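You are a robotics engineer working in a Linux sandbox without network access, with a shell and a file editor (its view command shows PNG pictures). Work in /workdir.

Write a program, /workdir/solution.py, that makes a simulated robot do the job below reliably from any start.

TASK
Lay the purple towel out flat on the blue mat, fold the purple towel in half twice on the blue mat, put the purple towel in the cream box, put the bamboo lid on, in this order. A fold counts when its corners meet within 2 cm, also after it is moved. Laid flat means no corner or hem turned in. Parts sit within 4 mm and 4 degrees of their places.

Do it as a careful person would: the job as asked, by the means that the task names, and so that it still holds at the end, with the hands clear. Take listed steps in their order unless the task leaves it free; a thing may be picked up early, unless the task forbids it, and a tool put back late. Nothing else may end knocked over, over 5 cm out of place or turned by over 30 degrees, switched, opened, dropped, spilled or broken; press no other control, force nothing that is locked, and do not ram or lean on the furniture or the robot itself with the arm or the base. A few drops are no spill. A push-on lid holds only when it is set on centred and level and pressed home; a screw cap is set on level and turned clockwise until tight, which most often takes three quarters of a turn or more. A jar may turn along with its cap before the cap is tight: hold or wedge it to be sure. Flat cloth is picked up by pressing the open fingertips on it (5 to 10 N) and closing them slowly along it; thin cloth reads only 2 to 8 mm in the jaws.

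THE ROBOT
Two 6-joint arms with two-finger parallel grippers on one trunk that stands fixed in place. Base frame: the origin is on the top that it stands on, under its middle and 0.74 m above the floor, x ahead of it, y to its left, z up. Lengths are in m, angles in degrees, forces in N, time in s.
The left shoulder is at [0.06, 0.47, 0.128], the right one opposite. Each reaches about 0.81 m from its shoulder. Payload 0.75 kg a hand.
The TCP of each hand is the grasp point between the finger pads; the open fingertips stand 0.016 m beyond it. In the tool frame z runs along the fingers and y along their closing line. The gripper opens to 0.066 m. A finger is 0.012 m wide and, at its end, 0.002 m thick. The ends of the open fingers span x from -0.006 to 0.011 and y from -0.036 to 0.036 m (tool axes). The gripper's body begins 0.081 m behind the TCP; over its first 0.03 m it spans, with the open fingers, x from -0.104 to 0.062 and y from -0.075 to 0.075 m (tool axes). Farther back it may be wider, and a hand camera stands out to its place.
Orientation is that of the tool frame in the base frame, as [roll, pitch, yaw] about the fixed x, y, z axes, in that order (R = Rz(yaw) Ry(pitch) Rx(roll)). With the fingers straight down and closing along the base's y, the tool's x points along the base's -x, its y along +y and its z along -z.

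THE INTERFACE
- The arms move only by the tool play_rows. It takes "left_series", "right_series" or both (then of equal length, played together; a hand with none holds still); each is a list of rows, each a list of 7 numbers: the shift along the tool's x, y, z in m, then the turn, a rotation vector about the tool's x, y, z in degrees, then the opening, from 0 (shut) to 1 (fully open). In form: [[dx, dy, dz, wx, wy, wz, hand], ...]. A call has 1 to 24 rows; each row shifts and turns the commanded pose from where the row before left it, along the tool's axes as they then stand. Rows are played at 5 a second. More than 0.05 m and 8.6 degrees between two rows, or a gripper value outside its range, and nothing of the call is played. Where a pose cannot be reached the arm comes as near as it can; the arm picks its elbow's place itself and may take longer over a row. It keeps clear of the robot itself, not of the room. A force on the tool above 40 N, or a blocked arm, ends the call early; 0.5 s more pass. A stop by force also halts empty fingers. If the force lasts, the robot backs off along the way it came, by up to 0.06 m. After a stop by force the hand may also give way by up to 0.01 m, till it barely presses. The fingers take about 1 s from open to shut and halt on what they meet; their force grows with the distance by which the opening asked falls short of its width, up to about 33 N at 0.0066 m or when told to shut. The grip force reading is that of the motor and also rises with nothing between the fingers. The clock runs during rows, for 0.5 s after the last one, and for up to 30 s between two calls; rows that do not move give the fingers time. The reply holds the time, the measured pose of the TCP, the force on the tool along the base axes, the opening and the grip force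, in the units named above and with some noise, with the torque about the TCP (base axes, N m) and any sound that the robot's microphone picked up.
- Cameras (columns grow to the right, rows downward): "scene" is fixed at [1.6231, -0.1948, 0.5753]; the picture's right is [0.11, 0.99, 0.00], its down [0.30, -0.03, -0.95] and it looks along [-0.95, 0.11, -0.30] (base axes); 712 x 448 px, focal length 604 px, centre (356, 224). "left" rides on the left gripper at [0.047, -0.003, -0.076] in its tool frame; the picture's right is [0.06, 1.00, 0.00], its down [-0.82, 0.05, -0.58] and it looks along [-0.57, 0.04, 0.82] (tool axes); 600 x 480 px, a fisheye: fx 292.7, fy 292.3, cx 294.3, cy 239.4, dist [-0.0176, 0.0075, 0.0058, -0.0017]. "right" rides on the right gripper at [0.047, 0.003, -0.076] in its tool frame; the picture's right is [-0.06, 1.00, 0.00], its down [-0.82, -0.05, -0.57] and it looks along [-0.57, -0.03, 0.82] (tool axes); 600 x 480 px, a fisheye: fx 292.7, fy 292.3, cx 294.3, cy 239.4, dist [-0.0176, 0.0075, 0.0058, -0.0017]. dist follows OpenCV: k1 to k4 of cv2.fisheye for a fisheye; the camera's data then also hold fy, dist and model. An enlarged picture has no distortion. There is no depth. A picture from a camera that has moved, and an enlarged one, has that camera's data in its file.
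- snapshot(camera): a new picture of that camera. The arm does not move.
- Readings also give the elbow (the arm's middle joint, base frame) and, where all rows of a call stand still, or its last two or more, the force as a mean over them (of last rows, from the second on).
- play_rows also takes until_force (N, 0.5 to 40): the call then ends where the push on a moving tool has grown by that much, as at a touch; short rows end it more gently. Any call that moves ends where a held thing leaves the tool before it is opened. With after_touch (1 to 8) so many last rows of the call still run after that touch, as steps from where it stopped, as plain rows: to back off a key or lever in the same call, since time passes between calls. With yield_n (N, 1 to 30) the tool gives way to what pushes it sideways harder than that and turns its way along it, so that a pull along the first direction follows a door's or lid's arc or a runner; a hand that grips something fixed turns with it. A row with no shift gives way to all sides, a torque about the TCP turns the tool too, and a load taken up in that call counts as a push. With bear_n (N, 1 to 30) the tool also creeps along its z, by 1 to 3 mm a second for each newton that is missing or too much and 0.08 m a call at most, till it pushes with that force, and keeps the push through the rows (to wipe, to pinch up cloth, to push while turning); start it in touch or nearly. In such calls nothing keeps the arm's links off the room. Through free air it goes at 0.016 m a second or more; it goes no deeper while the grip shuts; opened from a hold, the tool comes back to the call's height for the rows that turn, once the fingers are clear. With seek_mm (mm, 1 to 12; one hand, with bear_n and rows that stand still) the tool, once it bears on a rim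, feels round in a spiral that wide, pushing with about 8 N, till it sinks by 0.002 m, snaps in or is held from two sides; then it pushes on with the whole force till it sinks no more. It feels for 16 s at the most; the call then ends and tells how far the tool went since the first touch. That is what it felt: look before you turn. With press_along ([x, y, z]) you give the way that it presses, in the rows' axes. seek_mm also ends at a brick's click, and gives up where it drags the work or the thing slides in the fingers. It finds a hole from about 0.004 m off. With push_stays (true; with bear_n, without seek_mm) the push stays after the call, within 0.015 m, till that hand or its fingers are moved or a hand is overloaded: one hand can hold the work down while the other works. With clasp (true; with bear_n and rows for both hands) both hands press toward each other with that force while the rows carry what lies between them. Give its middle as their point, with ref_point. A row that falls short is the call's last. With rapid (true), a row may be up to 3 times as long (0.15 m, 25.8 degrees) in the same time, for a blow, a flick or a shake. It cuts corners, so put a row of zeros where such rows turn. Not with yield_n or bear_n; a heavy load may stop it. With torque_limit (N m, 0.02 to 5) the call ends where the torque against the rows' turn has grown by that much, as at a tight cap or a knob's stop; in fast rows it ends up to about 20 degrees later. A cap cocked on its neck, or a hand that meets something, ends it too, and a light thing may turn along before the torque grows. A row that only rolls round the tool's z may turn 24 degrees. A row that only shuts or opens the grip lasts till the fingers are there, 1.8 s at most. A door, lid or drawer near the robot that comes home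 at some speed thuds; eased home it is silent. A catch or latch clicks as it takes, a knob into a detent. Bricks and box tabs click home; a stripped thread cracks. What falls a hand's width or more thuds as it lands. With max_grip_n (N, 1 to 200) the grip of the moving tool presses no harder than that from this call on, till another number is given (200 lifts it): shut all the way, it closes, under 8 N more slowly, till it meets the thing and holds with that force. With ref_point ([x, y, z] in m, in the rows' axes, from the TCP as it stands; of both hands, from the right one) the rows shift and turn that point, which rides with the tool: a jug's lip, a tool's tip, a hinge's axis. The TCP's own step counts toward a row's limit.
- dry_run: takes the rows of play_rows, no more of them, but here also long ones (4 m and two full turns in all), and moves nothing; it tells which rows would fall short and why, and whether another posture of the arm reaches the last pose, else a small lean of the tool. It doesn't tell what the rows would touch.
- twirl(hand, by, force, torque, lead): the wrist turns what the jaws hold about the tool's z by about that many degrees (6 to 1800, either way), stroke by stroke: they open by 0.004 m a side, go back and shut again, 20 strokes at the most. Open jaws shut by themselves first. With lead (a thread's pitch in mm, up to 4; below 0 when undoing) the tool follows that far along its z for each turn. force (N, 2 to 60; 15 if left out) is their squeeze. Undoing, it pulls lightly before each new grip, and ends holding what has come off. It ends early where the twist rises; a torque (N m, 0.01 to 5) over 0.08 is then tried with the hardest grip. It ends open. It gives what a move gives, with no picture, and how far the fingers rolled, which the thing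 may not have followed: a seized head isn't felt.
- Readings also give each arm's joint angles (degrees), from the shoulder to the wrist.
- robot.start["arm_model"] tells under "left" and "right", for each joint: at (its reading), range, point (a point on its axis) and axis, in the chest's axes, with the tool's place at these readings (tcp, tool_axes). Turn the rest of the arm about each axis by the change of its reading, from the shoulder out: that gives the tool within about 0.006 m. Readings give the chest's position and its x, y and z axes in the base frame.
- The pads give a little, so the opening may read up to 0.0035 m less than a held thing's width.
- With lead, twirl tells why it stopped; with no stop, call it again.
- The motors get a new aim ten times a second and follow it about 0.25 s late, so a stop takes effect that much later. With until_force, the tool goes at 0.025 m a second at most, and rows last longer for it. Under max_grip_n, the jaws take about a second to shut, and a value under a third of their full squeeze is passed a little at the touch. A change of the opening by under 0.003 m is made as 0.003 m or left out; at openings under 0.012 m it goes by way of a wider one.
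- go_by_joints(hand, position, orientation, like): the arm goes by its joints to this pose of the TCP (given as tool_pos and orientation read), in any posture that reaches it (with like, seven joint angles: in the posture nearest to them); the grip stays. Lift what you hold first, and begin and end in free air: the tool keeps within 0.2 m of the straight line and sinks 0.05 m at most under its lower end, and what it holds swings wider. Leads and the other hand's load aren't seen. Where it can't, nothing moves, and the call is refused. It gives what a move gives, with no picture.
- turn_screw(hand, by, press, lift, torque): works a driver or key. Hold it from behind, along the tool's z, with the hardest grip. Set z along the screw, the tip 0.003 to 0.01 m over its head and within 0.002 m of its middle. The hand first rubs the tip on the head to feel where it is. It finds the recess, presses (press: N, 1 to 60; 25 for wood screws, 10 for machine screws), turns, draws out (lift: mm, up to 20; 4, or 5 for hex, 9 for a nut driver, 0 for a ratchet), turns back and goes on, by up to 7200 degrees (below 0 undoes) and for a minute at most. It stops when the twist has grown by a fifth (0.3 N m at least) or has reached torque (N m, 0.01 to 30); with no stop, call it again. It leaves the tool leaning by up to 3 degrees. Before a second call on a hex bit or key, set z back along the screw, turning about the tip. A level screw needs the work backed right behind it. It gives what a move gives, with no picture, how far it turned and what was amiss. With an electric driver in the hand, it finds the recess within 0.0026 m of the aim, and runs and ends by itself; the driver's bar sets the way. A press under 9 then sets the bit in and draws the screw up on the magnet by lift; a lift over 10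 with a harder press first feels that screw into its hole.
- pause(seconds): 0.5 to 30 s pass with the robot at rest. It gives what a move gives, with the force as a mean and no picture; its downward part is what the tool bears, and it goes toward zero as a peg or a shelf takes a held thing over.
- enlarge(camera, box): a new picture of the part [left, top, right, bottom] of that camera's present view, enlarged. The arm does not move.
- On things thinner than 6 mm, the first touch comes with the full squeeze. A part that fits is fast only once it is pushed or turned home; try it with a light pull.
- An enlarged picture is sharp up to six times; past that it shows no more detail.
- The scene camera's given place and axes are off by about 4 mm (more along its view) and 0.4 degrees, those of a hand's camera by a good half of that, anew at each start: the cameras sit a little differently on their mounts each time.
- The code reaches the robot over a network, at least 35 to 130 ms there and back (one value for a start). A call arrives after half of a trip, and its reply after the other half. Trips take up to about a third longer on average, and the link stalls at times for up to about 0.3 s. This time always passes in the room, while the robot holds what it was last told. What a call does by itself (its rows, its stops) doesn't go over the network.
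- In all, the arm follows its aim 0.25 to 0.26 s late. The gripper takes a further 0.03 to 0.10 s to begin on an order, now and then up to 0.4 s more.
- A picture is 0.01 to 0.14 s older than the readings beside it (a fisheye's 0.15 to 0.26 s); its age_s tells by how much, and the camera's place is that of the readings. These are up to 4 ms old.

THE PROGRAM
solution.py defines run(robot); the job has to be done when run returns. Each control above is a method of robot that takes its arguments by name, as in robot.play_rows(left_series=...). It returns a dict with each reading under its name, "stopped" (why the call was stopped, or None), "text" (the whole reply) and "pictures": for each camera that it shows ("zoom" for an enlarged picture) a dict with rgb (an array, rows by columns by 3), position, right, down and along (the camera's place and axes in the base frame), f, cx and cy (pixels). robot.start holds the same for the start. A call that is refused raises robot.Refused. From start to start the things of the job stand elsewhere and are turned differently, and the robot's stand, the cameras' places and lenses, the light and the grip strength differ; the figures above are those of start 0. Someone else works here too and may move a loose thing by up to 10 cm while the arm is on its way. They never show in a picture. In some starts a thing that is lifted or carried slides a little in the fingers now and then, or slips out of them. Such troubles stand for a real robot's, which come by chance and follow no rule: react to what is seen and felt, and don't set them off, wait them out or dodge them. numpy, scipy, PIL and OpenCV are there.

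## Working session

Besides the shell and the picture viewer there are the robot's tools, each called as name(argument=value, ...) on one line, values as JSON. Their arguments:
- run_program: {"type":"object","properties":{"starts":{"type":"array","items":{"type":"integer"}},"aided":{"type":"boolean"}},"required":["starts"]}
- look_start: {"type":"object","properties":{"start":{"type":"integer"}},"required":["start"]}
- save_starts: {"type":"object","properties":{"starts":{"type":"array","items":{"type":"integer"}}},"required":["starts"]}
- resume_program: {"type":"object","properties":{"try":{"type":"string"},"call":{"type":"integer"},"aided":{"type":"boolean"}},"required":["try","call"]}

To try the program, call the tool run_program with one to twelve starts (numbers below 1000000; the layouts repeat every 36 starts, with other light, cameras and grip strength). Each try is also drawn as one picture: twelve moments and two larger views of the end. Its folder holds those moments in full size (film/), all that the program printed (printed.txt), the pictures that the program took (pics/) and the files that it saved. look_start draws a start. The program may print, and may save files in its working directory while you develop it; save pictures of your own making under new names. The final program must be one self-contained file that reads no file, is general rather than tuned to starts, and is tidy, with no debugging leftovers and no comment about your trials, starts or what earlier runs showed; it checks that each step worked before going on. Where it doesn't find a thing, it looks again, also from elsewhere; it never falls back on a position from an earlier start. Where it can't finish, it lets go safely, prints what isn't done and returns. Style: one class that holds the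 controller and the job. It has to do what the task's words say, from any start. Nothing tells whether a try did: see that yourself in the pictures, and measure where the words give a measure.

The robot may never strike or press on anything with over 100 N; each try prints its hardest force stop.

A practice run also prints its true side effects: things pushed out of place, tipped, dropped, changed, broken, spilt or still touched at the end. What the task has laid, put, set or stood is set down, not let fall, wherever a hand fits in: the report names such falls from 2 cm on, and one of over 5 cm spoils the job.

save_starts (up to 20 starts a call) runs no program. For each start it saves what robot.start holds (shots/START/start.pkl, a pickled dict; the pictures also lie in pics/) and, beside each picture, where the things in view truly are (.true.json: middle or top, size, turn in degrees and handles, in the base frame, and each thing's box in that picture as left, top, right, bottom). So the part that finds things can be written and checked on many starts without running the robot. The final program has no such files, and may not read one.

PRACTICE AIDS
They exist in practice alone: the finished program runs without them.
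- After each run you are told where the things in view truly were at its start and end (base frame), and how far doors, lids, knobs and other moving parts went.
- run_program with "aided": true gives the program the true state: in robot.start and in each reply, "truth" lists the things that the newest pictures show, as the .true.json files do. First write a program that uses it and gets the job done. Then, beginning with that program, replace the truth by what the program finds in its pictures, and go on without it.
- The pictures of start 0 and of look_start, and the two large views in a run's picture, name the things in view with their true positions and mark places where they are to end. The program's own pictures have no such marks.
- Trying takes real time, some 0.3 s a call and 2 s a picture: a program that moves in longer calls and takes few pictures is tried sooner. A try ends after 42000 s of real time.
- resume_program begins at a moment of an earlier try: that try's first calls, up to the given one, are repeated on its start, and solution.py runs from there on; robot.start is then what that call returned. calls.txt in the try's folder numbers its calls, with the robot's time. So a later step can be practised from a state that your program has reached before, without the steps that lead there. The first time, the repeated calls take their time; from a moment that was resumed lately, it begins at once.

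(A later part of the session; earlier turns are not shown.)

```bash
cd /workdir; ls; ls dev; wc -l dev/core.py dev/sight.py dev/job.py; cat dev/core.py
```

```text
dev
pics
runs
shots
solution.py
start0
view
awb.py
base.py
cam.py
colstat.py
core.py
devjob.py
e1.py
e2.py
e3.py
e4.py
e5.py
e6.py
e_cal.py
ecommon.py
fit0.py
job.py
job0.py
sight.py
t_a.py
t_box.py
t_box2.py
t_cast.py
t_chk.py
t_fit.py
t_hang.py
t_list.py
t_mat.py
t_out.py
t_out2.py
t_tips.py
tools.py
  339 dev/core.py
  209 dev/sight.py
  590 dev/job.py
 1138 total
from types import SimpleNamespace

import cv2
import numpy as np
from scipy.ndimage import gaussian_filter, gaussian_filter1d, maximum_filter1d
from scipy.optimize import least_squares
from scipy.spatial import cKDTree
from scipy.spatial.transform import Rotation

HANDS = ("left", "right")
SHOULDER = {"left": np.array([0.06, 0.47, 0.128]), "right": np.array([0.06, -0.47, 0.128])}
UPPER_ARM, FOREARM, WRIST_TO_TCP, TCP_TO_TIP = 0.3059, 0.3, 0.2, 0.016
FULL_OPENING = 0.066
FINGER_CORNER = (0.0075, 0.034)
FINGERS_DOWN = np.diag([-1.0, 1.0, -1.0])

MAT_HALF = np.array([0.185, 0.23])
GRID_HALF, GRID_STEP = np.array([0.16, 0.2]), 0.04
TABLE_TINT = np.array([-0.075, -0.035])

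TOWEL_WIDTH, TOWEL_LENGTH, LAYER = 0.297, 0.396, 0.0055
EDGE_INSET, EDGE_BITE, EDGE_GRIP, HELD_HEM = 0.018, 0.012, 0.7, 0.031
STACK_INSET, STACK_BITE, STACK_GRIP = 0.06, 0.02, 1.0

CASE_HALF, OPENING_HALF = np.array([0.124, 0.099]), np.array([0.12, 0.095])
RIM_HEIGHT, PLATE, PLUG = 0.055, 0.004, 0.007

PARKING = {"left": ((0.3, 0.42), 0.25, 0), "right": ((0.28, -0.36), 0.24, 20)}
CLEAR_HEIGHT = 0.11

CELL = 0.002
PLAN = np.stack(np.meshgrid(np.arange(0.0, 0.66, CELL), np.arange(-0.8, 0.8, CELL), indexing="ij"), -1)
WORKTOP = (np.abs(PLAN - [0.34, 0]) < [0.26, 0.64]).all(-1)


class Setback(Exception):
    """A step did not work out."""


# ---------------------------------------------------------------- geometry
# A hand's pose is [x, y, z, yaw, lean_x, lean_y]: the point between its fingertips, the heading
# of its camera (the jaws close across it), and how far the fingers are swung toward +x and +y.

def rotation(vector):
    return Rotation.from_rotvec(np.asarray(vector, float)).as_matrix()


def turn(degrees):
    return rotation([0, 0, np.radians(degrees)])


def heading(degrees):
    return np.array([np.cos(np.radians(degrees)), np.sin(np.radians(degrees))])


def bearing(vector):
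    return float(np.degrees(np.arctan2(vector[1], vector[0])))


def wrap(degrees, period=360.0):
    return (degrees + period / 2) % period - period / 2


def unit(vector):
    return vector / (np.linalg.norm(vector, axis=-1, keepdims=True) + 1e-12)


def across(vector):
    return np.array([-vector[1], vector[0]])


def axes_of(pose):
    return rotation(np.radians([pose[5], -pose[4], 0])) @ turn(pose[3]) @ FINGERS_DOWN


def pose_of(hand, tip, axes):
    lean = unit(axes[:2, 2]) * np.degrees(np.arccos(np.clip(-axes[2, 2], -1, 1)))
    upright = rotation(np.radians([lean[1], -lean[0], 0])).T @ axes
    arm = bearing(tip - SHOULDER[hand])
    return np.array([*tip, arm + wrap(bearing(-upright[:, 0]) - arm), *lean])


def within_reach(hand, pose):
    """Whether the arm gets to the pose with some room to spare in every joint."""
    axes = axes_of(pose)
    wrist = pose[:3] - (WRIST_TO_TCP + TCP_TO_TIP) * axes[:, 2] - SHOULDER[hand]
    span = np.linalg.norm(wrist)
    if not 0.17 < span < 0.588:
        return False
    rise = np.arcsin(wrist[2] / span)
    upper = rise + np.arccos((UPPER_ARM**2 + span**2 - FOREARM**2) / (2 * UPPER_ARM * span))
    fore = rise - np.arccos((FOREARM**2 + span**2 - UPPER_ARM**2) / (2 * FOREARM * span))
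    local = (turn(bearing(wrist)) @ rotation([0, -fore, 0])).T @ axes
    bend = np.degrees(np.arccos(np.clip(local[0, 2], -1, 1)))
    roll = np.degrees(np.arctan2(local[0, 1], -local[0, 0]))
    return bool(np.degrees(upper) > 13 and 12 < bend < 119 and abs(roll) < 166)


def posture(hand, spot, height, yaw, level=False):
    """The most upright pose that reaches the point. Level: with both fingertips equally high, if it can."""
    out = unit(np.asarray(spot) - SHOULDER[hand][:2])
    yaw = bearing(out) + wrap(yaw - bearing(out))
    along = heading(yaw) * np.sign(heading(yaw) @ out + 1e-9)
    for way, most in [(along, 35)] * level + [(out, 95)]:
        for lean in np.arange(0, most, 2.0):
            pose = np.array([*spot, height, yaw, *(way * lean)])
            if within_reach(hand, pose):
                return pose
    raise Setback(f"a place is out of the {hand} hand's reach")


def swung(hand, pose, lean):
    """The pose with as much of this further lean as the arm allows."""
    poses = [pose + [0, 0, 0, 0, *(share * np.asarray(lean))] for share in np.linspace(1, 0, 11)]
    return next((pose for pose in poses if within_reach(hand, pose)), pose)


def read_pose(reading, hand):
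    axes = Rotation.from_euler("xyz", reading[hand + "_orientation"], degrees=True).as_matrix()
    return np.array(reading[hand + "_tool_pos"], float), axes


def with_sag(hand, tcp, axes):
    """The aim that lets the soft arm come to rest at this pose."""
    out = tcp[:2] - SHOULDER[hand][:2]
    return tcp + [0, 0, 0.055 * out @ out], rotation([*across(out) * -0.058, 0]) @ axes


# ---------------------------------------------------------------- pictures

def make_view(picture, cast=(0.0, 0.0)):
    """A picture with its camera, its log brightness and its red and blue tints against green."""
    u, _, vt = np.linalg.svd(np.array([picture["right"], picture["down"], picture["along"]]).T)
    logs = np.log(cv2.GaussianBlur(picture["rgb"].astype(np.float32), (0, 0), 1.0) + 4)
    return SimpleNamespace(
        rgb=picture["rgb"], at=np.array(picture["position"], float), axes=u @ vt,
        focal=np.array([picture["f"], picture.get("fy", picture["f"])]),
        centre=np.array([picture["cx"], picture["cy"]]),
        fisheye=np.array(picture["dist"]) if picture.get("model") == "fisheye" else None,
        light=logs[..., 1], red=logs[..., 0] - logs[..., 1] - np.float32(cast[0]),
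        blue=logs[..., 2] - logs[..., 1] - np.float32(cast[1]))


def lens_gain(view, angle):
    return np.polyval([*view.fisheye[::-1], 1.0], np.minimum(angle**2, 2.5))


def project(view, points):
    local = (np.asarray(points, float) - view.at) @ view.axes
    if view.fisheye is None:
        return local[..., :2] / np.maximum(local[..., 2:], 1e-6) * view.focal + view.centre
    angle = np.arctan2(np.linalg.norm(local[..., :2], axis=-1, keepdims=True), local[..., 2:])
    return unit(local[..., :2]) * angle * lens_gain(view, angle) * view.focal + view.centre


def rays(view, pixels):
    flat = (np.asarray(pixels, float) - view.centre) / view.focal
    if view.fisheye is None:
        return unit(np.concatenate([flat, np.ones_like(flat[..., :1])], -1)) @ view.axes.T
    angle = radius = np.linalg.norm(flat, axis=-1, keepdims=True)
    for _ in range(4):
        angle = radius / lens_gain(view, angle)
    return np.concatenate([unit(flat) * np.sin(angle), np.cos(angle)], -1) @ view.axes.T


def on_level(view, pixels, height=0.0):
    """Where the pixels' rays meet a level plane (x, y)."""
    ray = rays(view, pixels)
    return view.at[:2] + ray[..., :2] * (height - view.at[2]) / np.minimum(ray[..., 2:], -1e-3)


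def sample(image, pixels):
    """The image's values at an array of pixels; 0 outside it."""
    pixels = np.asarray(pixels, np.float32)
    flat = pixels.reshape(-1, 2)
    rows = np.zeros((len(flat) // 1024 + 1, 1024, 2), np.float32)
    rows.reshape(-1, 2)[:len(flat)] = flat
    values = cv2.remap(image.astype(np.float32), rows, None, cv2.INTER_LINEAR)
    return values.reshape(-1, *image.shape[2:])[:len(flat)].reshape(*pixels.shape[:-1], *image.shape[2:])


def morph(mask, operation, size):
    disc = cv2.getStructuringElement(cv2.MORPH_ELLIPSE, (size, size))
    return cv2.morphologyEx(mask.astype(np.uint8), operation, disc) > 0


def lit(view, share):
    return view.light > np.percentile(view.light[::4, ::4], 95) + np.log(share)


def mat_mask(view):
    mask = (view.blue - view.red > 0.15) & (view.red < 0.1 * view.blue) & (view.blue > 0.06) & lit(view, 0.3)
    return morph(morph(mask, cv2.MORPH_CLOSE, 3), cv2.MORPH_OPEN, 5)


def table_mask(view):
    mask = np.hypot(view.red - TABLE_TINT[0], view.blue - TABLE_TINT[1]) < 0.05
    mask |= view.rgb.min(-1) > 230
    return morph(mask & lit(view, 0.45), cv2.MORPH_OPEN, 3)


def towel_mask(view, dimmest=0.42):
    mask = (view.red > 0.03) & (view.red > 0.17 * view.blue) & (view.blue > 0.07) & (view.red + view.blue > 0.15)
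    bright = view.light + view.blue > np.percentile(view.light[::4, ::4], 95) + np.log(dimmest)
    return morph(mask & bright, cv2.MORPH_OPEN, 3)


def colour_cast(view):
    """How far this camera's rendering of the table top lies from the table's own tint."""
    x, y = np.meshgrid(np.arange(0.08, 0.52, 0.005), np.arange(-0.58, 0.58, 0.005))
    pixels = project(view, np.stack([x, y, 0 * x], -1))
    pixels = pixels[sample(lit(view, 0.55), pixels) > 0.99]
    clipped = sample(view.rgb.max(-1), pixels) > 250
    casts = (sample(np.dstack([view.red, view.blue]), pixels) - TABLE_TINT) * ~clipped[:, None]
    bins = np.arange(-0.2, 0.201, 0.005)
    counts = gaussian_filter(np.histogram2d(*casts.T, bins=(bins, bins), weights=1 - 0.9 * clipped)[0], 3)
    choices = np.stack(np.meshgrid(bins[:-1], bins[:-1], indexing="ij"), -1) + 0.0025
    counts = (counts + 1e-6) * np.exp(-(choices**2).sum(-1) / 0.02)
    return choices[np.unravel_index(counts.argmax(), counts.shape)]


def crests(response, normal, where):
    """Sub-pixel maxima of a response along its normals: rows of x, y, normal x, normal y."""
    y, x = np.nonzero(where)
    at, normal = np.stack([x, y], -1), normal[y, x]
    before, here, after = sample(response, at - normal), response[y, x], sample(response, at + normal)
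    shift = 0.5 * (before - after) / np.minimum(before - 2 * here + after, -1e-9)
    return np.hstack([at + normal * shift[:, None], normal])[(here >= before) & (here > after)]


def edges(image, where, least):
    slope = np.dstack([cv2.Sobel(image, -1, 1, 0), cv2.Sobel(image, -1, 0, 1)]) / 8
    size = np.linalg.norm(slope, axis=-1)
    return crests(size, unit(slope), where & (size > least))


def mat_marks(view):
    """Points on the mat's outline and on its printed lines."""
    mat = mat_mask(view)
    grey = view.rgb[..., 0].astype(np.float32) + view.rgb[..., 1]
    border = morph(mat, cv2.MORPH_DILATE, 9) & morph(table_mask(view), cv2.MORPH_DILATE, 9)
    outline = edges(cv2.GaussianBlur(grey, (0, 0), 1.2), border, 8)
    smooth = cv2.GaussianBlur(np.log(grey + 8), (0, 0), 1.5)
    xx, xy, yy = (cv2.Sobel(smooth, -1, *order) / 4 for order in ((2, 0), (1, 1), (0, 2)))
    ridge, angle = np.hypot((xx - yy) / 2, xy) - (xx + yy) / 2, 0.5 * np.arctan2(-2 * xy, yy - xx)
    inside = morph(mat, cv2.MORPH_ERODE, 9) & (ridge > 0.006)
    return outline, crests(ridge, np.dstack([np.cos(angle), np.sin(angle)]), inside)


def thin(rows, most):
    return rows[::len(rows) // most + 1]


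def move_view(view, pivot, error):
    """The view with its camera shifted by error[:3] and turned about the pivot by error[3:]."""
    spin = rotation(error[3:6])
    return SimpleNamespace(**{**vars(view), "at": pivot + error[:3] + spin @ (view.at - pivot), "axes": spin @ view.axes})


def fit_to_mat(view, pivot, guess, mat, spread):
    """The camera's error (shift, turn about the pivot) that puts the mat's lines in their places, or None."""
    outline, lines = mat_marks(view)
    marks = np.vstack([thin(outline, 400), thin(lines, 1200)])
    printed = np.arange(len(marks)) >= len(thin(outline, 400))
    to_mat = turn(mat[2]).T
    seen = move_view(view, pivot, guess)
    spot = (on_level(seen, marks[:, :2]) - mat[:2]) @ to_mat[:2, :2].T
    along = marks[:, :2] + marks[:, [3, 2]] * [-1, 1]
    run = unit((on_level(seen, along) - mat[:2]) @ to_mat[:2, :2].T - spot)
    keep = (np.abs(spot) < MAT_HALF + 0.09).all(1) & (np.abs(run).max(1) > 0.95) & (rays(seen, marks[:, :2])[:, 2] < -0.3)
    if keep.sum() < 120:
        return None
    ray, printed = rays(view, marks[keep, :2]), printed[keep]
    sheet = unit(np.cross(ray, rays(view, along[keep])))
    fixed = np.abs(run[keep]).argmin(1)
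    index = np.arange(len(ray))
    scale = np.repeat(spread, 3)

    def slant(spin):
        misses = (sheet @ (to_mat @ rotation(spin)).T)[index, 1 - fixed]
        return np.concatenate([misses / 0.05, (spin - guess[3:]) / scale[3:]])

    def misses(error):
        """How far each mark lies from its nearest line, in metres and in pixels."""
        spin = rotation(error[3:])
        eye = to_mat @ (pivot + error[:3] + spin @ (view.at - pivot) - [*mat[:2], 0])
        way = ray @ (to_mat @ spin).T
        down = np.minimum(way[:, 2], -1e-3)
        place = eye[fixed] - way[index, fixed] * eye[2] / down
        line = np.clip(np.round(place / GRID_STEP) * GRID_STEP, -GRID_HALF[fixed], GRID_HALF[fixed])
        line = np.where(printed, line, np.sign(place) * MAT_HALF[fixed])
        return line - place, (line - place) * down / np.hypot(line - eye[fixed], eye[2]) * view.focal[0]

    def cost(error, width):
        miss = misses(error)[1] / width
        return np.concatenate([np.sign(miss) * np.sqrt(np.log1p(miss**2)) / 2, (error - guess) / scale])

    def on_outline(error):
        gaps = [misses(error)[0][~printed & (fixed == axis)] for axis in (0, 1)]
        return error + [*to_mat[:2, :2].T @ [np.median(gap) if len(gap) > 10 else 0 for gap in gaps], 0, 0, 0, 0]

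    results = []
    upright = np.concatenate([guess[:3], least_squares(slant, guess[3:], loss="soft_l1", x_scale=0.01).x])
    for error in (guess, on_outline(upright), upright, on_outline(guess)):
        for width in (6.0, 2.0, 0.8):
            error = least_squares(cost, error, args=(width,), x_scale=scale, max_nfev=12, ftol=1e-3).x
        good = np.abs(misses(error)[1]) < 1.2
        sides = [good[~printed & (fixed == axis)] for axis in (0, 1)]
        edge_share = min(side.mean() if len(side) > 20 else 1 for side in sides)
        plausible = (np.abs(error - guess) < 6 * scale).all() and np.linalg.norm(error[3:]) < 0.2
        if plausible and edge_share > 0.3 and min((good & (fixed == axis)).sum() for axis in (0, 1)) > 30:
            results.append((good.mean(), error))
            if good.mean() > 0.7 and edge_share > 0.6:
                break
    share, error = max(results, key=lambda result: result[0], default=(0, None))
    return error if share > 0.5 else None


def mount_shift(view, tcp, axes):
    """The camera's true place against its given one (tool axes), from the open fingers' outer corners."""
    corners = np.array([[FINGER_CORNER[0], side * FINGER_CORNER[1], TCP_TO_TIP] for side in (-1, 1)])
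    expected = project(view, tcp + corners @ axes.T)
    dark = ~lit(view, 0.48) & (np.hypot(view.red, view.blue) < 0.16)
    count, labels = cv2.connectedComponents(morph(dark, cv2.MORPH_OPEN, 3).astype(np.uint8))
    found = []
    for side, pixel in zip((-1, 1), expected):
        x, y = (pixel + [side * 55, 55]).astype(int)
        rows, columns = np.nonzero(labels == max(np.bincount(labels[y - 15:y + 15, x - 15:x + 15].ravel(), minlength=2)[1:].argmax() + 1, 1))
        points = np.stack([columns, rows], -1)
        points = points[np.linalg.norm(points - pixel, axis=1) < 50]
        if len(points) < 200:
            return None
        found.append(points[np.argsort(points @ [side * 0.6, 0.8])[:4]].mean(0))
    sight = rays(view, np.array(found)) @ axes
    eye = (view.at - tcp) @ axes
    normal = np.eye(3) - sight[:, :, None] * sight[:, None, :]
    shift = np.linalg.solve(normal.sum(0), np.einsum("nij,nj->i", normal, corners - eye))
    miss = np.abs(np.einsum("nij,nj->ni", normal, corners - eye - shift)).max()
    return shift if miss < 0.0012 and np.linalg.norm(shift) < 0.012 else None
```

```bash
cd /workdir; cat dev/sight.py
```

```text
# ---------------------------------------------------------------- the table from above

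def from_above(view, image, height=0.0, stride=1):
    """The image laid on a level plane, in the cells of PLAN."""
    cells = PLAN[::stride, ::stride]
    return sample(image, project(view, np.dstack([cells, np.full(cells.shape[:2], height)])))


def in_sight(view):
    """The pixels that show neither the robot nor the lens's dark rim."""
    dark = ~lit(view, 0.48) & (np.hypot(view.red, view.blue) < 0.16) | ~lit(view, 0.2)
    return ~morph(morph(dark, cv2.MORPH_OPEN, 7), cv2.MORPH_DILATE, 9)


def warmth(view):
    return np.clip(view.red - view.blue, -0.04, 0.4)


def match_rectangle(plan, half, weights, where):
    """The best place of a rectangle in a coarse plan, as (x, y, yaw) and a score.

    The weights count the plan's mean in the rectangle's middle, just inside it and just outside it."""
    span = np.arange(-np.hypot(*half) - 0.02, np.hypot(*half) + 0.02, 2 * CELL)
    span = np.concatenate([-span[span > CELL][::-1], [0], span[span > CELL]])
    offsets = np.stack(np.meshgrid(span, span, indexing="ij"), -1)
    best = (-np.inf, None)
    for yaw in np.arange(-90, 90, 3.0):
        depth = (half - np.abs(offsets @ turn(yaw)[:2, :2])).min(-1)
        zones = depth > 0.04, (depth > 0) & (depth < 0.014), (depth < 0) & (depth > -0.014)
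        kernel = sum(weight * zone / zone.sum() for weight, zone in zip(weights, zones))
        score = np.where(where[::2, ::2], cv2.filter2D(plan, -1, kernel, borderType=cv2.BORDER_CONSTANT), -np.inf)
        cell = np.unravel_index(score.argmax(), score.shape)
        if score[cell] > best[0]:
            best = (score[cell], np.array([*PLAN[::2, ::2][cell], yaw]))
    return best[1], best[0]


def fit_rectangle(view, image, half, pose, spread, searches, least):
    """Fit a rectangle's pose to where the image falls off outward; also gives each side's share of hits."""
    along = np.linspace(-0.88, 0.88, 32)
    ones = np.ones_like(along)
    points = np.concatenate([np.stack(pair, -1) for pair in ((ones, along), (-ones, along), (along, ones), (along, -ones))]) * half
    normals = np.repeat([[1, 0], [-1, 0], [0, 1], [0, -1]], len(along), axis=0)
    visible, guess = in_sight(view), np.array(pose, float)
    for search in searches:
        offsets = np.linspace(-search, search, 41)
        axes = axes_of(pose)
        pixels = project(view, pose[:3] + (points[:, None] + normals[:, None] * offsets[:, None]) @ axes[:, :2].T)
        way = unit(pixels[:, -1:] - pixels[:, :1])
        fall = (sample(image, pixels - way) - sample(image, pixels + way)) * (sample(visible, pixels) > 0.99)
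        peak = fall.argmax(1)[:, None]
        near = np.linalg.norm(pixels - np.take_along_axis(pixels, peak[..., None], 1), axis=-1) < 3
        weight = np.maximum(fall - 0.6 * fall.max(1, keepdims=True), 0) * near
        found = (fall.max(1) > least) & (peak[:, 0] % 40 > 0)
        if found.sum() < 15:
            return pose, np.zeros(4)
        ray = rays(view, (pixels * weight[..., None]).sum(1)[found] / weight.sum(1)[found, None])

        def misses(trial):
            axes = axes_of(trial)
            sheet = unit(np.cross(trial[:3] + points[found] @ axes[:, :2].T - view.at, normals[found, ::-1] @ axes[:, :2].T))
            return (sheet * ray).sum(1) * view.focal[0]

        def cost(trial, width):
            miss = misses(trial) / width
            return np.concatenate([np.sign(miss) * np.sqrt(np.log1p(miss**2)), (trial - guess) / spread])

        for width in (4.0, 1.0):
            pose = least_squares(cost, pose, args=(width,), x_scale=spread, max_nfev=20, ftol=1e-4).x
    found[found] = np.abs(misses(pose)) < 1.5
    return pose, found.reshape(4, -1).mean(1)


def outline_of(views, height):
    """The towel's outline as evenly spaced points, with a flag on those that border on unseen ground."""
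    towel, clear = np.zeros((2, *PLAN.shape[:2]), bool)
    for view in views:
        steep = np.linalg.norm(PLAN - view.at[:2], axis=-1) < 1.5 * (view.at[2] - height)
        mask = towel_mask(view)
        towel |= steep & (from_above(view, mask, height) > 0.5)
        clear |= steep & (from_above(view, in_sight(view) & ~mask, height) > 0.5)
    towel = morph(morph(towel & ~clear, cv2.MORPH_CLOSE, 3), cv2.MORPH_OPEN, 2)
    contours = cv2.findContours(towel.astype(np.uint8), cv2.RETR_EXTERNAL, cv2.CHAIN_APPROX_NONE)[0]
    contour = max(contours, key=cv2.contourArea, default=np.zeros((1, 1, 2), int))
    if cv2.contourArea(contour) * CELL**2 < 0.0008:
        return None
    columns, rows = contour[:, 0].T
    unseen = morph(morph(~towel & ~clear, cv2.MORPH_OPEN, 5), cv2.MORPH_DILATE, 7)[rows, columns]
    points = gaussian_filter1d(PLAN[rows, columns], 1.0, axis=0, mode="wrap")
    way = np.cumsum(np.linalg.norm(points - np.roll(points, 1, axis=0), axis=1))
    even = np.stack([np.interp(np.arange(way[0], way[-1], CELL), way, values) for values in (*points.T, unseen)], -1)
    return SimpleNamespace(points=even[:, :2], unseen=even[:, 2] > 0, area=cv2.contourArea(contour) * CELL**2)


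def corners_of(outline):
    """The outline's corners, each with its two sides and a flaw that is under 1 for a flat, square one."""
    points, count = outline.points, len(outline.points)
    back, ahead = unit(np.roll(points, 13, axis=0) - points), unit(np.roll(points, -13, axis=0) - points)
    turning = back[:, 1] * ahead[:, 0] - back[:, 0] * ahead[:, 1]
    sharpness = np.where(turning * turning.sum() > 0, (back * ahead).sum(1), -1)
    corners = []
    for index in np.nonzero((sharpness > -0.65) & (sharpness == maximum_filter1d(sharpness, 21, mode="wrap")))[0]:
        arms = [(index + way * np.arange(4, 26)) % count for way in (-1, 1)]
        middles = np.array([points[arm].mean(0) for arm in arms])
        sides = np.array([np.linalg.svd(points[arm] - middle)[2][0] for arm, middle in zip(arms, middles)])
        sides *= np.sign(((middles - points[index]) * sides).sum(1))[:, None]
        normals = sides[:, ::-1] * [-1, 1]
        meet = np.linalg.lstsq(normals, (normals * middles).sum(1), rcond=None)[0]
        bend = max(np.abs((points[arm] - middle) @ normal).max() for arm, middle, normal in zip(arms, middles, normals))
        blunt = np.linalg.norm(points - meet, axis=1).min()
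        flaw = max(abs(sides[0] @ sides[1]) / 0.3, bend / 0.0035, blunt / 0.007)
        if not outline.unseen[(index + np.arange(-8, 9)) % count].any():
            corners.append(SimpleNamespace(at=meet if flaw < 1.2 else points[index], sides=sides, flaw=flaw,
                                           inward=unit(back[index] + ahead[index]), sharpness=sharpness[index]))
    return corners


def creases_of(view, height):
    """Points (x, y) on the towel where its shading changes sharply, as at an edge that lies on it."""
    light = cv2.GaussianBlur(view.light, (0, 0), 1.0)
    return on_level(view, edges(light, morph(towel_mask(view), cv2.MORPH_ERODE, 9), 0.018)[:, :2], height)


def quad_of(outline):
    """The outline's extreme points (near right, near left, far left, far right) and the sides between them."""
    angle = wrap(cv2.minAreaRect(outline.points.astype(np.float32))[2], 90)
    quad = np.array([outline.points[(outline.points @ heading(angle + way)).argmax()] for way in (225, 135, 45, -45)])
    return quad, np.linalg.norm(np.roll(quad, -1, axis=0) - quad, axis=1)


def lies_flat(towel):
    quad, sides = quad_of(towel)
    corners = [corner.at for corner in corners_of(towel) if corner.flaw < 1.2]
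    return (len(corners) == 4 and cKDTree(corners).query(quad)[0].max() < 0.01 and len(towel.creases) < 60
            and (np.abs(sides - [TOWEL_LENGTH - 0.004, TOWEL_WIDTH - 0.004] * 2) < 0.011).all()
            and towel.area > 0.955 * TOWEL_LENGTH * TOWEL_WIDTH)


def lies_folded(towel, folds):
    """Whether the outline has the folded size, with no edge lying far inside it by the corners."""
    quad, sides = quad_of(towel)
    size = np.array([TOWEL_LENGTH / folds, TOWEL_WIDTH / 2] * 2)
    by_corners = towel.creases[cKDTree(quad[:2 // folds]).query(towel.creases)[0] < 0.05]
    inside = cKDTree(towel.points).query(by_corners)[0] > 0.022
    return (np.abs(sides - size) < 0.012 + 0.003 * folds).all() and towel.area > 0.9 * size[0] * size[1] and inside.sum() < 25


def shift_between(old, new, spot):
    """How far the outline around a spot lies from where it was seen before; None if it is not the same."""
    seen = new.points[~new.unseen & (np.linalg.norm(new.points - spot, axis=1) < 0.06)]
    if len(seen) < 12:
        return None
    tree, shift = cKDTree(old.points), np.zeros(2)
    for _ in range(30):
        gaps, nearest = tree.query(seen - shift)
        shift += np.average(seen - shift - old.points[nearest], axis=0, weights=1 / (gaps + 0.003))
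    return shift if np.linalg.norm(shift) < 0.025 and np.median(gaps) < 0.006 else None


def corner_near(view, expected, height):
    """The towel's corner that the view shows by the expected place; that place if it shows none."""
    outline = outline_of([view], height)
    found = [corner.at for corner in (corners_of(outline) if outline else []) if np.linalg.norm(corner.at - expected) < 0.035]
    return min(found, key=lambda at: np.linalg.norm(at - expected), default=expected)


def open_edges(towel):
    """The long edges that lie open across the table: (flaw, left corner, right corner, 1 if far else -1)."""
    corners = [corner for corner in corners_of(towel) if corner.flaw < 1.5]
    found = []
    for left in corners:
        for right in corners:
            along = unit(right.at - left.at)
            straight = min((left.sides @ along).max(), (right.sides @ -along).max()) > 0.94
            way = -np.sign(left.inward @ across(along))
            if (along[1] < -0.85 and straight and way == -np.sign(right.inward @ across(along))
                    and abs(np.linalg.norm(right.at - left.at) - TOWEL_LENGTH + 0.008) < 0.025):
                found.append((max(left.flaw, right.flaw) - 0.2 * way, left.at, right.at, way))
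    return found


def hanging_length(view, top):
    """How far the towel hangs below a point, as the scene camera sees it."""
    side, z = np.meshgrid(np.arange(-0.2, 0.2, CELL), np.arange(0, top[2], CELL))
    plane = np.dstack([top[:2] + side[..., None] * across(unit(top[:2] - view.at[:2])), z])
    mask = morph(sample(towel_mask(view, 0.28), project(view, plane)) > 0.5, cv2.MORPH_CLOSE, 5)
    count, labels, stats, _ = cv2.connectedComponentsWithStats(mask.astype(np.uint8))
    if count < 2:
        raise Setback("the towel does not hang from the hand")
    return np.clip(top[2] - z[labels == 1 + stats[1:, 4].argmax()].min() + 0.018, 0.24, 0.47)


def depth_in(pose, points):
    """How far points lie inside the outline of the box or the lid; negative outside it."""
    return (CASE_HALF - np.abs((points - pose[:2]) @ turn(pose[3])[:2, :2])).min(-1)


def fit_box(view, guess, slant=0.5):
    """The rim's pose: first by the walls' colour, then by the bright rim around the opening."""
    spread = np.array([0.01, 0.01, 0.005, 3, slant, slant])
    pose, _ = fit_rectangle(view, warmth(view), CASE_HALF - 0.002, guess, spread, (0.015, 0.006), 0.02)
    return fit_rectangle(view, -view.light, OPENING_HALF, pose, spread / 2, (0.005, 0.003), 0.03)


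def fit_lid(view, guess):
    spread = np.array([0.01, 0.01, 0.01, 3, 3, 3])
    return fit_rectangle(view, view.red - view.blue, CASE_HALF, guess, spread, (0.02, 0.008, 0.004), 0.02)
```

```bash
cd /workdir; sed -n 1,300p dev/job.py
```

```text
class TowelJob:
    """Spreads the towel, folds it twice, puts it in the box and closes the box."""

    def __init__(self, robot):
        self.robot = robot
        self.reading = robot.start
        self.error = {hand: np.zeros(6) for hand in HANDS}
        self.mounts = {hand: [] for hand in HANDS}
        self.cast = {}
        self.grip = {hand: 1.0 for hand in HANDS}
        self.holding = set()
        self.mat = self.box = self.lid = None
        self.tried_tips = []
        self.lays = 0
        self.undone = ["lay the towel flat", "fold it once", "fold it twice", "put it in the box", "put the lid on"]

    def run(self):
        steps = list(self.undone)
        try:
            self.find_mat()
            self.pack_towel(steps)
            self.close_box()
            self.undone = []
        except (Setback, self.robot.Refused) as problem:
            print(f"Stopped: {problem}.")
        self.recover()
        print("Not done: " + ", ".join(self.undone) + "." if self.undone else "The job is done.")

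    # ------------------------------------------------------------ moving

    def pose(self, hand):
        tcp, axes = read_pose(self.reading, hand)
        axes = rotation(self.error[hand][3:]) @ axes
        return pose_of(hand, tcp + self.error[hand][:3] + TCP_TO_TIP * axes[:, 2], axes)

    def aim(self, hand, pose):
        axes = axes_of(pose)
        tcp = pose[:3] - TCP_TO_TIP * axes[:, 2] - self.error[hand][:3]
        return with_sag(hand, tcp, rotation(-self.error[hand][3:]) @ axes)

    def play(self, paths, **options):
        """One call through poses that have the grip as a seventh number."""
        series = {}
        for hand, path in paths.items():
            tcp, axes = self.aim(hand, self.pose(hand))
            rows = series[hand + "_series"] = []
            for pose in path:
                next_tcp, next_axes = self.aim(hand, pose)
                spin = Rotation.from_matrix(axes.T @ next_axes).as_rotvec(degrees=True)
                rows.append([float(value) for value in (*(next_tcp - tcp) @ axes, *spin, np.clip(pose[6], 0, 1))])
                tcp, axes = next_tcp, next_axes
            self.grip[hand] = rows[-1][6]
        self.reading = self.robot.play_rows(**series, **options)
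        stopped = self.reading["stopped"]
        if stopped and "left the tool" not in stopped and "until_force" not in options:
            raise Setback(stopped)
        lost = {hand for hand in self.holding if self.reading[hand + "_opening"] < 0.0012}
        if lost:
            self.holding -= lost
            raise Setback("the load slipped out of the fingers")

    def plan(self, ways, grip, step):
        last = {hand: np.append(self.pose(hand), self.grip[hand] if grip is None else grip) for hand in ways}
        paths = {hand: [] for hand in ways}
        for goals in zip(*ways.values()):
            goals = {hand: np.append(goal[:6], last[hand][6]) for hand, goal in zip(ways, goals)}
            changes = [goals[hand] - last[hand] for hand in ways]
            count = 1 + int(max(max(np.linalg.norm(change[:3]) / step,
                                    (abs(change[3]) + np.linalg.norm(change[4:6])) / 8) for change in changes))
            for hand in ways:
                paths[hand] += list(np.linspace(last[hand], goals[hand], count + 1)[1:])
            last = goals
        return {hand: np.array(path) for hand, path in paths.items()}

    def move(self, ways, grip=None, step=0.04):
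        """Lead each hand through its list of poses; the hands pass their waypoints together."""
        failures = 0
        while len(next(iter(ways.values()))):
            paths = self.plan(ways, grip, step)
            self.play({hand: path[:24] for hand, path in paths.items()})
            gaps = np.max([np.linalg.norm((path[:24, :6] - self.pose(hand)) * np.repeat([1, 0.002], 3), axis=1)
                           for hand, path in paths.items()], axis=0)
            arrived = gaps[-1] < 0.03 and not self.reading["stopped"]
            failures += not arrived
            if failures > 3:
                raise Setback("a hand does not get to its place")
            done = len(gaps) if arrived else min(gaps.argmin() + 1, len(gaps) - 1)
            ways = {hand: path[done:] for hand, path in paths.items()}

    def settle(self, goals, within=0.0025):
        """Go to the poses, and again while the joints' friction leaves a hand short of its own."""
        for _ in range(3):
            self.move({hand: [goal] for hand, goal in goals.items()})
            if all(np.linalg.norm((self.pose(hand) - goal)[:3]) < within for hand, goal in goals.items()):
                break

    def travel(self, goals, grip=1.0):
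        """Take empty hands to their poses, above all that stands on the table."""
        ways = {}
        for hand, goal in goals.items():
            now = self.pose(hand)
            ends = [pose if pose[2] > CLEAR_HEIGHT else posture(hand, pose[:2], CLEAR_HEIGHT, pose[3]) for pose in (now, goal)]
            ways[hand] = [*ends, goal]
        self.move(ways, grip)

    def release(self, hands, grip, retreat=(0.0, 0.0, 0.05)):
        self.holding -= set(hands)
        self.play({hand: [[*self.pose(hand), grip]] for hand in hands})
        self.move({hand: [self.pose(hand) + [*retreat, 0, 0, 0]] for hand in hands})

    def parking(self, hands):
        return {hand: posture(hand, *PARKING[hand]) for hand in hands}

    def recover(self):
        """Set down what the hands still hold, open them and take them out of the way."""
        for step in (self.set_down, lambda: self.travel(self.parking(HANDS))):
            try:
                step()
            except (Setback, self.robot.Refused) as problem:
                print(f"While clearing the hands: {problem}.")
                self.holding.clear()

    def set_down(self):
        if self.holding and self.lid is not None:
            self.put_lid_back()
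        elif self.holding:
            ways = {}
            for hand in self.holding:
                now = self.pose(hand)
                y = np.clip(now[1], *self.mat[1] + ([0.05, 0.25] if hand == "left" else [-0.15, -0.1]))
                x = self.mat[0] + (0.07 if now[0] < self.mat[0] else -0.1)
                ways[hand] = [posture(hand, (now[0], y), max(now[2], 0.08), now[3]), posture(hand, (x, y), 0.03, now[3])]
            self.move(ways)
            self.release(list(ways), 0.7)

    # ------------------------------------------------------------ looking

    def picture(self, camera):
        picture = self.robot.snapshot(camera=camera)["pictures"][camera]
        if camera not in self.cast:
            self.cast[camera] = colour_cast(make_view(picture))
        return make_view(picture, self.cast[camera])

    def look(self, hand, spread=(0.003, 0.02)):
        """A picture of the hand's camera. Unless spread is None, the mat's lines correct the hand's readings."""
        view = self.picture(hand)
        tcp, axes = read_pose(self.reading, hand)
        if self.reading[hand + "_opening"] > 0.0655 and tcp[2] > 0.2:
            shift = mount_shift(view, tcp, axes)
            if shift is not None:
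                self.mounts[hand].append(shift)
        if self.mounts[hand]:
            view.at = view.at + axes @ np.median(self.mounts[hand], axis=0)
        error = fit_to_mat(view, tcp, self.error[hand], self.mat, spread) if spread else None
        view.exact = error is not None
        if view.exact:
            self.error[hand] = error
        return move_view(view, tcp, self.error[hand])

    def find_mat(self):
        """Find the mat with the scene camera, and tie both hands' readings to it."""
        for _ in range(3):
            view = self.picture("scene")
            plan = from_above(view, mat_mask(view).astype(np.float32) - table_mask(view), 0.0, 2)
            self.mat, score = match_rectangle(plan, MAT_HALF, (0.2, 0.4, -0.4), WORKTOP)
            if score > 0.35:
                break
            self.travel(self.parking(HANDS))
        else:
            raise Setback("the mat is not in sight")
        loose = list(HANDS)
        for offset, height in (((-0.08, 0.0), 0.29), ((-0.02, 0.02), 0.24), ((-0.12, -0.02), 0.2)):
            sides = {"left": (0, 0.16), "right": (0, -0.19)}
            self.travel({hand: posture(hand, self.mat[:2] + offset + sides[hand], height, 0) for hand in HANDS})
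            for hand in list(loose):
                if self.look(hand, (0.012 if len(loose) == 2 else 0.006, 0.06)).exact:
                    if len(loose) == 2:
                        self.mat[:2] -= self.error[hand][:2]
                        self.error[hand][:2] = 0
                    loose.remove(hand)
            if not loose:
                return
        raise Setback("a hand's camera does not make out the mat")

    def towel_spots(self):
        """Places to look for the towel: where the scene camera shows it, then all along the table."""
        view = self.picture("scene")
        mask = morph(from_above(view, towel_mask(view, 0.3), 0.01) > 0.5, cv2.MORPH_CLOSE, 9) & WORKTOP
        count, labels, stats, _ = cv2.connectedComponentsWithStats(mask.astype(np.uint8))
        spots = [self.mat[:2] + [0, side] for side in (0.0, 0.3, -0.3)]
        if count > 1 and stats[1:, 4].max() * CELL**2 > 0.004:
            spots.insert(0, PLAN[labels == 1 + stats[1:, 4].argmax()].mean(0))
        return spots

    def survey(self, height):
        """The towel's outline and creases, seen from as many places as it takes."""
        for spot in self.towel_spots():
            hand, other = HANDS if spot[1] > self.mat[1] - MAT_HALF[1] else HANDS[::-1]
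            spots, views = [spot - [0.055, 0]], []
            while len(views) < 3:
                self.travel({hand: posture(hand, np.maximum(spots[-1], [0.2, -1]), 0.31, 0), **self.parking([other])})
                views.append(self.look(hand))
                towel = outline_of(views, height)
                if towel is None or towel.unseen.sum() < 8:
                    break
                unseen = towel.points[towel.unseen]
                missing = unseen[cKDTree(spots).query(unseen)[0].argmax()]
                inward = towel.points.mean(0) - missing
                spots.append(missing + unit(inward) * min(np.linalg.norm(inward), 0.13))
            if towel is not None:
                towel.creases = max((creases_of(view, height) for view in views), key=len)
                towel.hand = hand
                return towel
        raise Setback("the towel is not in sight")

    def find_case(self, known, height, weights, refine):
        """The pose of the box or the lid, seen from straight above it by the right hand."""
        places = [(0.33, y, 0) for y in self.mat[1] + np.array([-0.43, -0.58, -0.3])]
        where = WORKTOP & (PLAN[..., 1] < self.mat[1])
        for place in ([] if known is None else [known[[0, 1, 3]]]) + places:
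            for _ in range(3):
                spot = place[:2] - 0.02 * heading(place[2])
                self.travel({"right": posture("right", spot, 0.255 + height, place[2]), **self.parking(["left"])})
                view = self.look("right", (0.003, 0.02) if spot[1] > self.mat[1] - 0.42 else None)
                plan = from_above(view, np.where(in_sight(view), warmth(view) - 0.1, 0), height, 2)
                found, score = match_rectangle(plan, CASE_HALF, weights, where)
                if score < 0.05:
                    break
                if np.linalg.norm(found[:2] - place[:2]) < 0.035 and abs(found[2] - place[2]) < 12:
                    pose, hits = refine(view, np.array([*found[:2], height, found[2], 0, 0]))
                    if np.sort(hits)[1] > 0.5:
                        return pose, view
                place = found
        raise Setback("the box or the lid is not in sight")

    def find_box(self):
        self.box, view = self.find_case(self.box, RIM_HEIGHT, (-0.6, 1.6, -1), fit_box)
        return view

    def box_moved(self, before, lid=None):
        """Whether the box's foot, as the scene camera sees it, has changed since an earlier picture."""
        now = self.picture("scene")
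        toward = (PLAN - self.box[:2]) @ unit(now.at[:2] - self.box[:2])
        band = (np.abs(depth_in(self.box, PLAN)) < 0.035) & (toward > 0.02)
        if lid is not None:
            band &= depth_in(lid, PLAN) < -0.035
        for view in (before, now):
            band &= from_above(view, in_sight(view) & ~morph(towel_mask(view, 0.2), cv2.MORPH_DILATE, 7)) > 0.99
        change = np.abs(from_above(now, warmth(now)) - from_above(before, warmth(before)))[band]
        return band.any() and np.mean(change > 0.1) > 0.08

    # ------------------------------------------------------------ the towel

    def pack_towel(self, steps):
        """Look at the towel, take the step that its state calls for, and so on until it lies in the box."""
        self.find_box()
        folds = -1
        for _ in range(18):
            towel = self.survey(LAYER * 2**max(folds + 1, 0))
            folds = self.progress(towel, folds)
            self.undone = steps[folds + 1:]
            try:
                (self.spread, self.fold_across, self.fold_along, self.put_in_box)[folds + 1](towel)
                if folds == 2:
                    self.undone = steps[-1:]
                    return
            except Setback as problem:
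                print(f"Trying again: {problem}.")
                self.recover()
        raise Setback("the towel does not come to lie as it should")

    def progress(self, towel, folds):
        """The number of good folds that the towel now has, at most one more than before; -1 unless it is flat."""
        quad, _ = quad_of(towel)
        overhang = (np.abs(quad - self.mat[:2]) - MAT_HALF).max()
        for count in range(min(folds + 1, 2), 0, -1):
            if lies_folded(towel, count) and (overhang < 0.04 or count == 2):
                return count
        square = abs(bearing(quad[1] - quad[0]) - 90) < 8
        return 0 if lies_flat(towel) and overhang < 0.004 and square and quad[:, 0].min() > 0.17 else -1

    def pinch(self, towel, spots, grip, layers=1, tilt=0.0):
        """Press the open fingertips on the cloth and close them. Spots: a hand's place and yaw."""
        def pose(hand, height):
            spot, yaw = spots[hand]
            return swung(hand, posture(hand, spot, height, yaw, True), across(heading(yaw)) * tilt)

        hands, top = list(spots), LAYER * layers
        self.travel({hand: pose(hand, 0.05 + top) for hand in hands}, grip)
        for hand in hands:
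            near = outline_of([self.look(hand)], top)
            shift = near and shift_between(towel, near, spots[hand][0])
            if shift is None:
                raise Setback("the towel is not where it was")
            spots[hand] = (spots[hand][0] + shift, spots[hand][1])
        self.move({hand: [pose(hand, 0.0045 + 0.62 * top)] for hand in hands})
        rows = [grip] * (4 if layers == 1 else 6) + [0]
        self.play({hand: [[*self.pose(hand), row] for row in rows] for hand in hands}, bear_n=5 if layers == 1 else 6)
```

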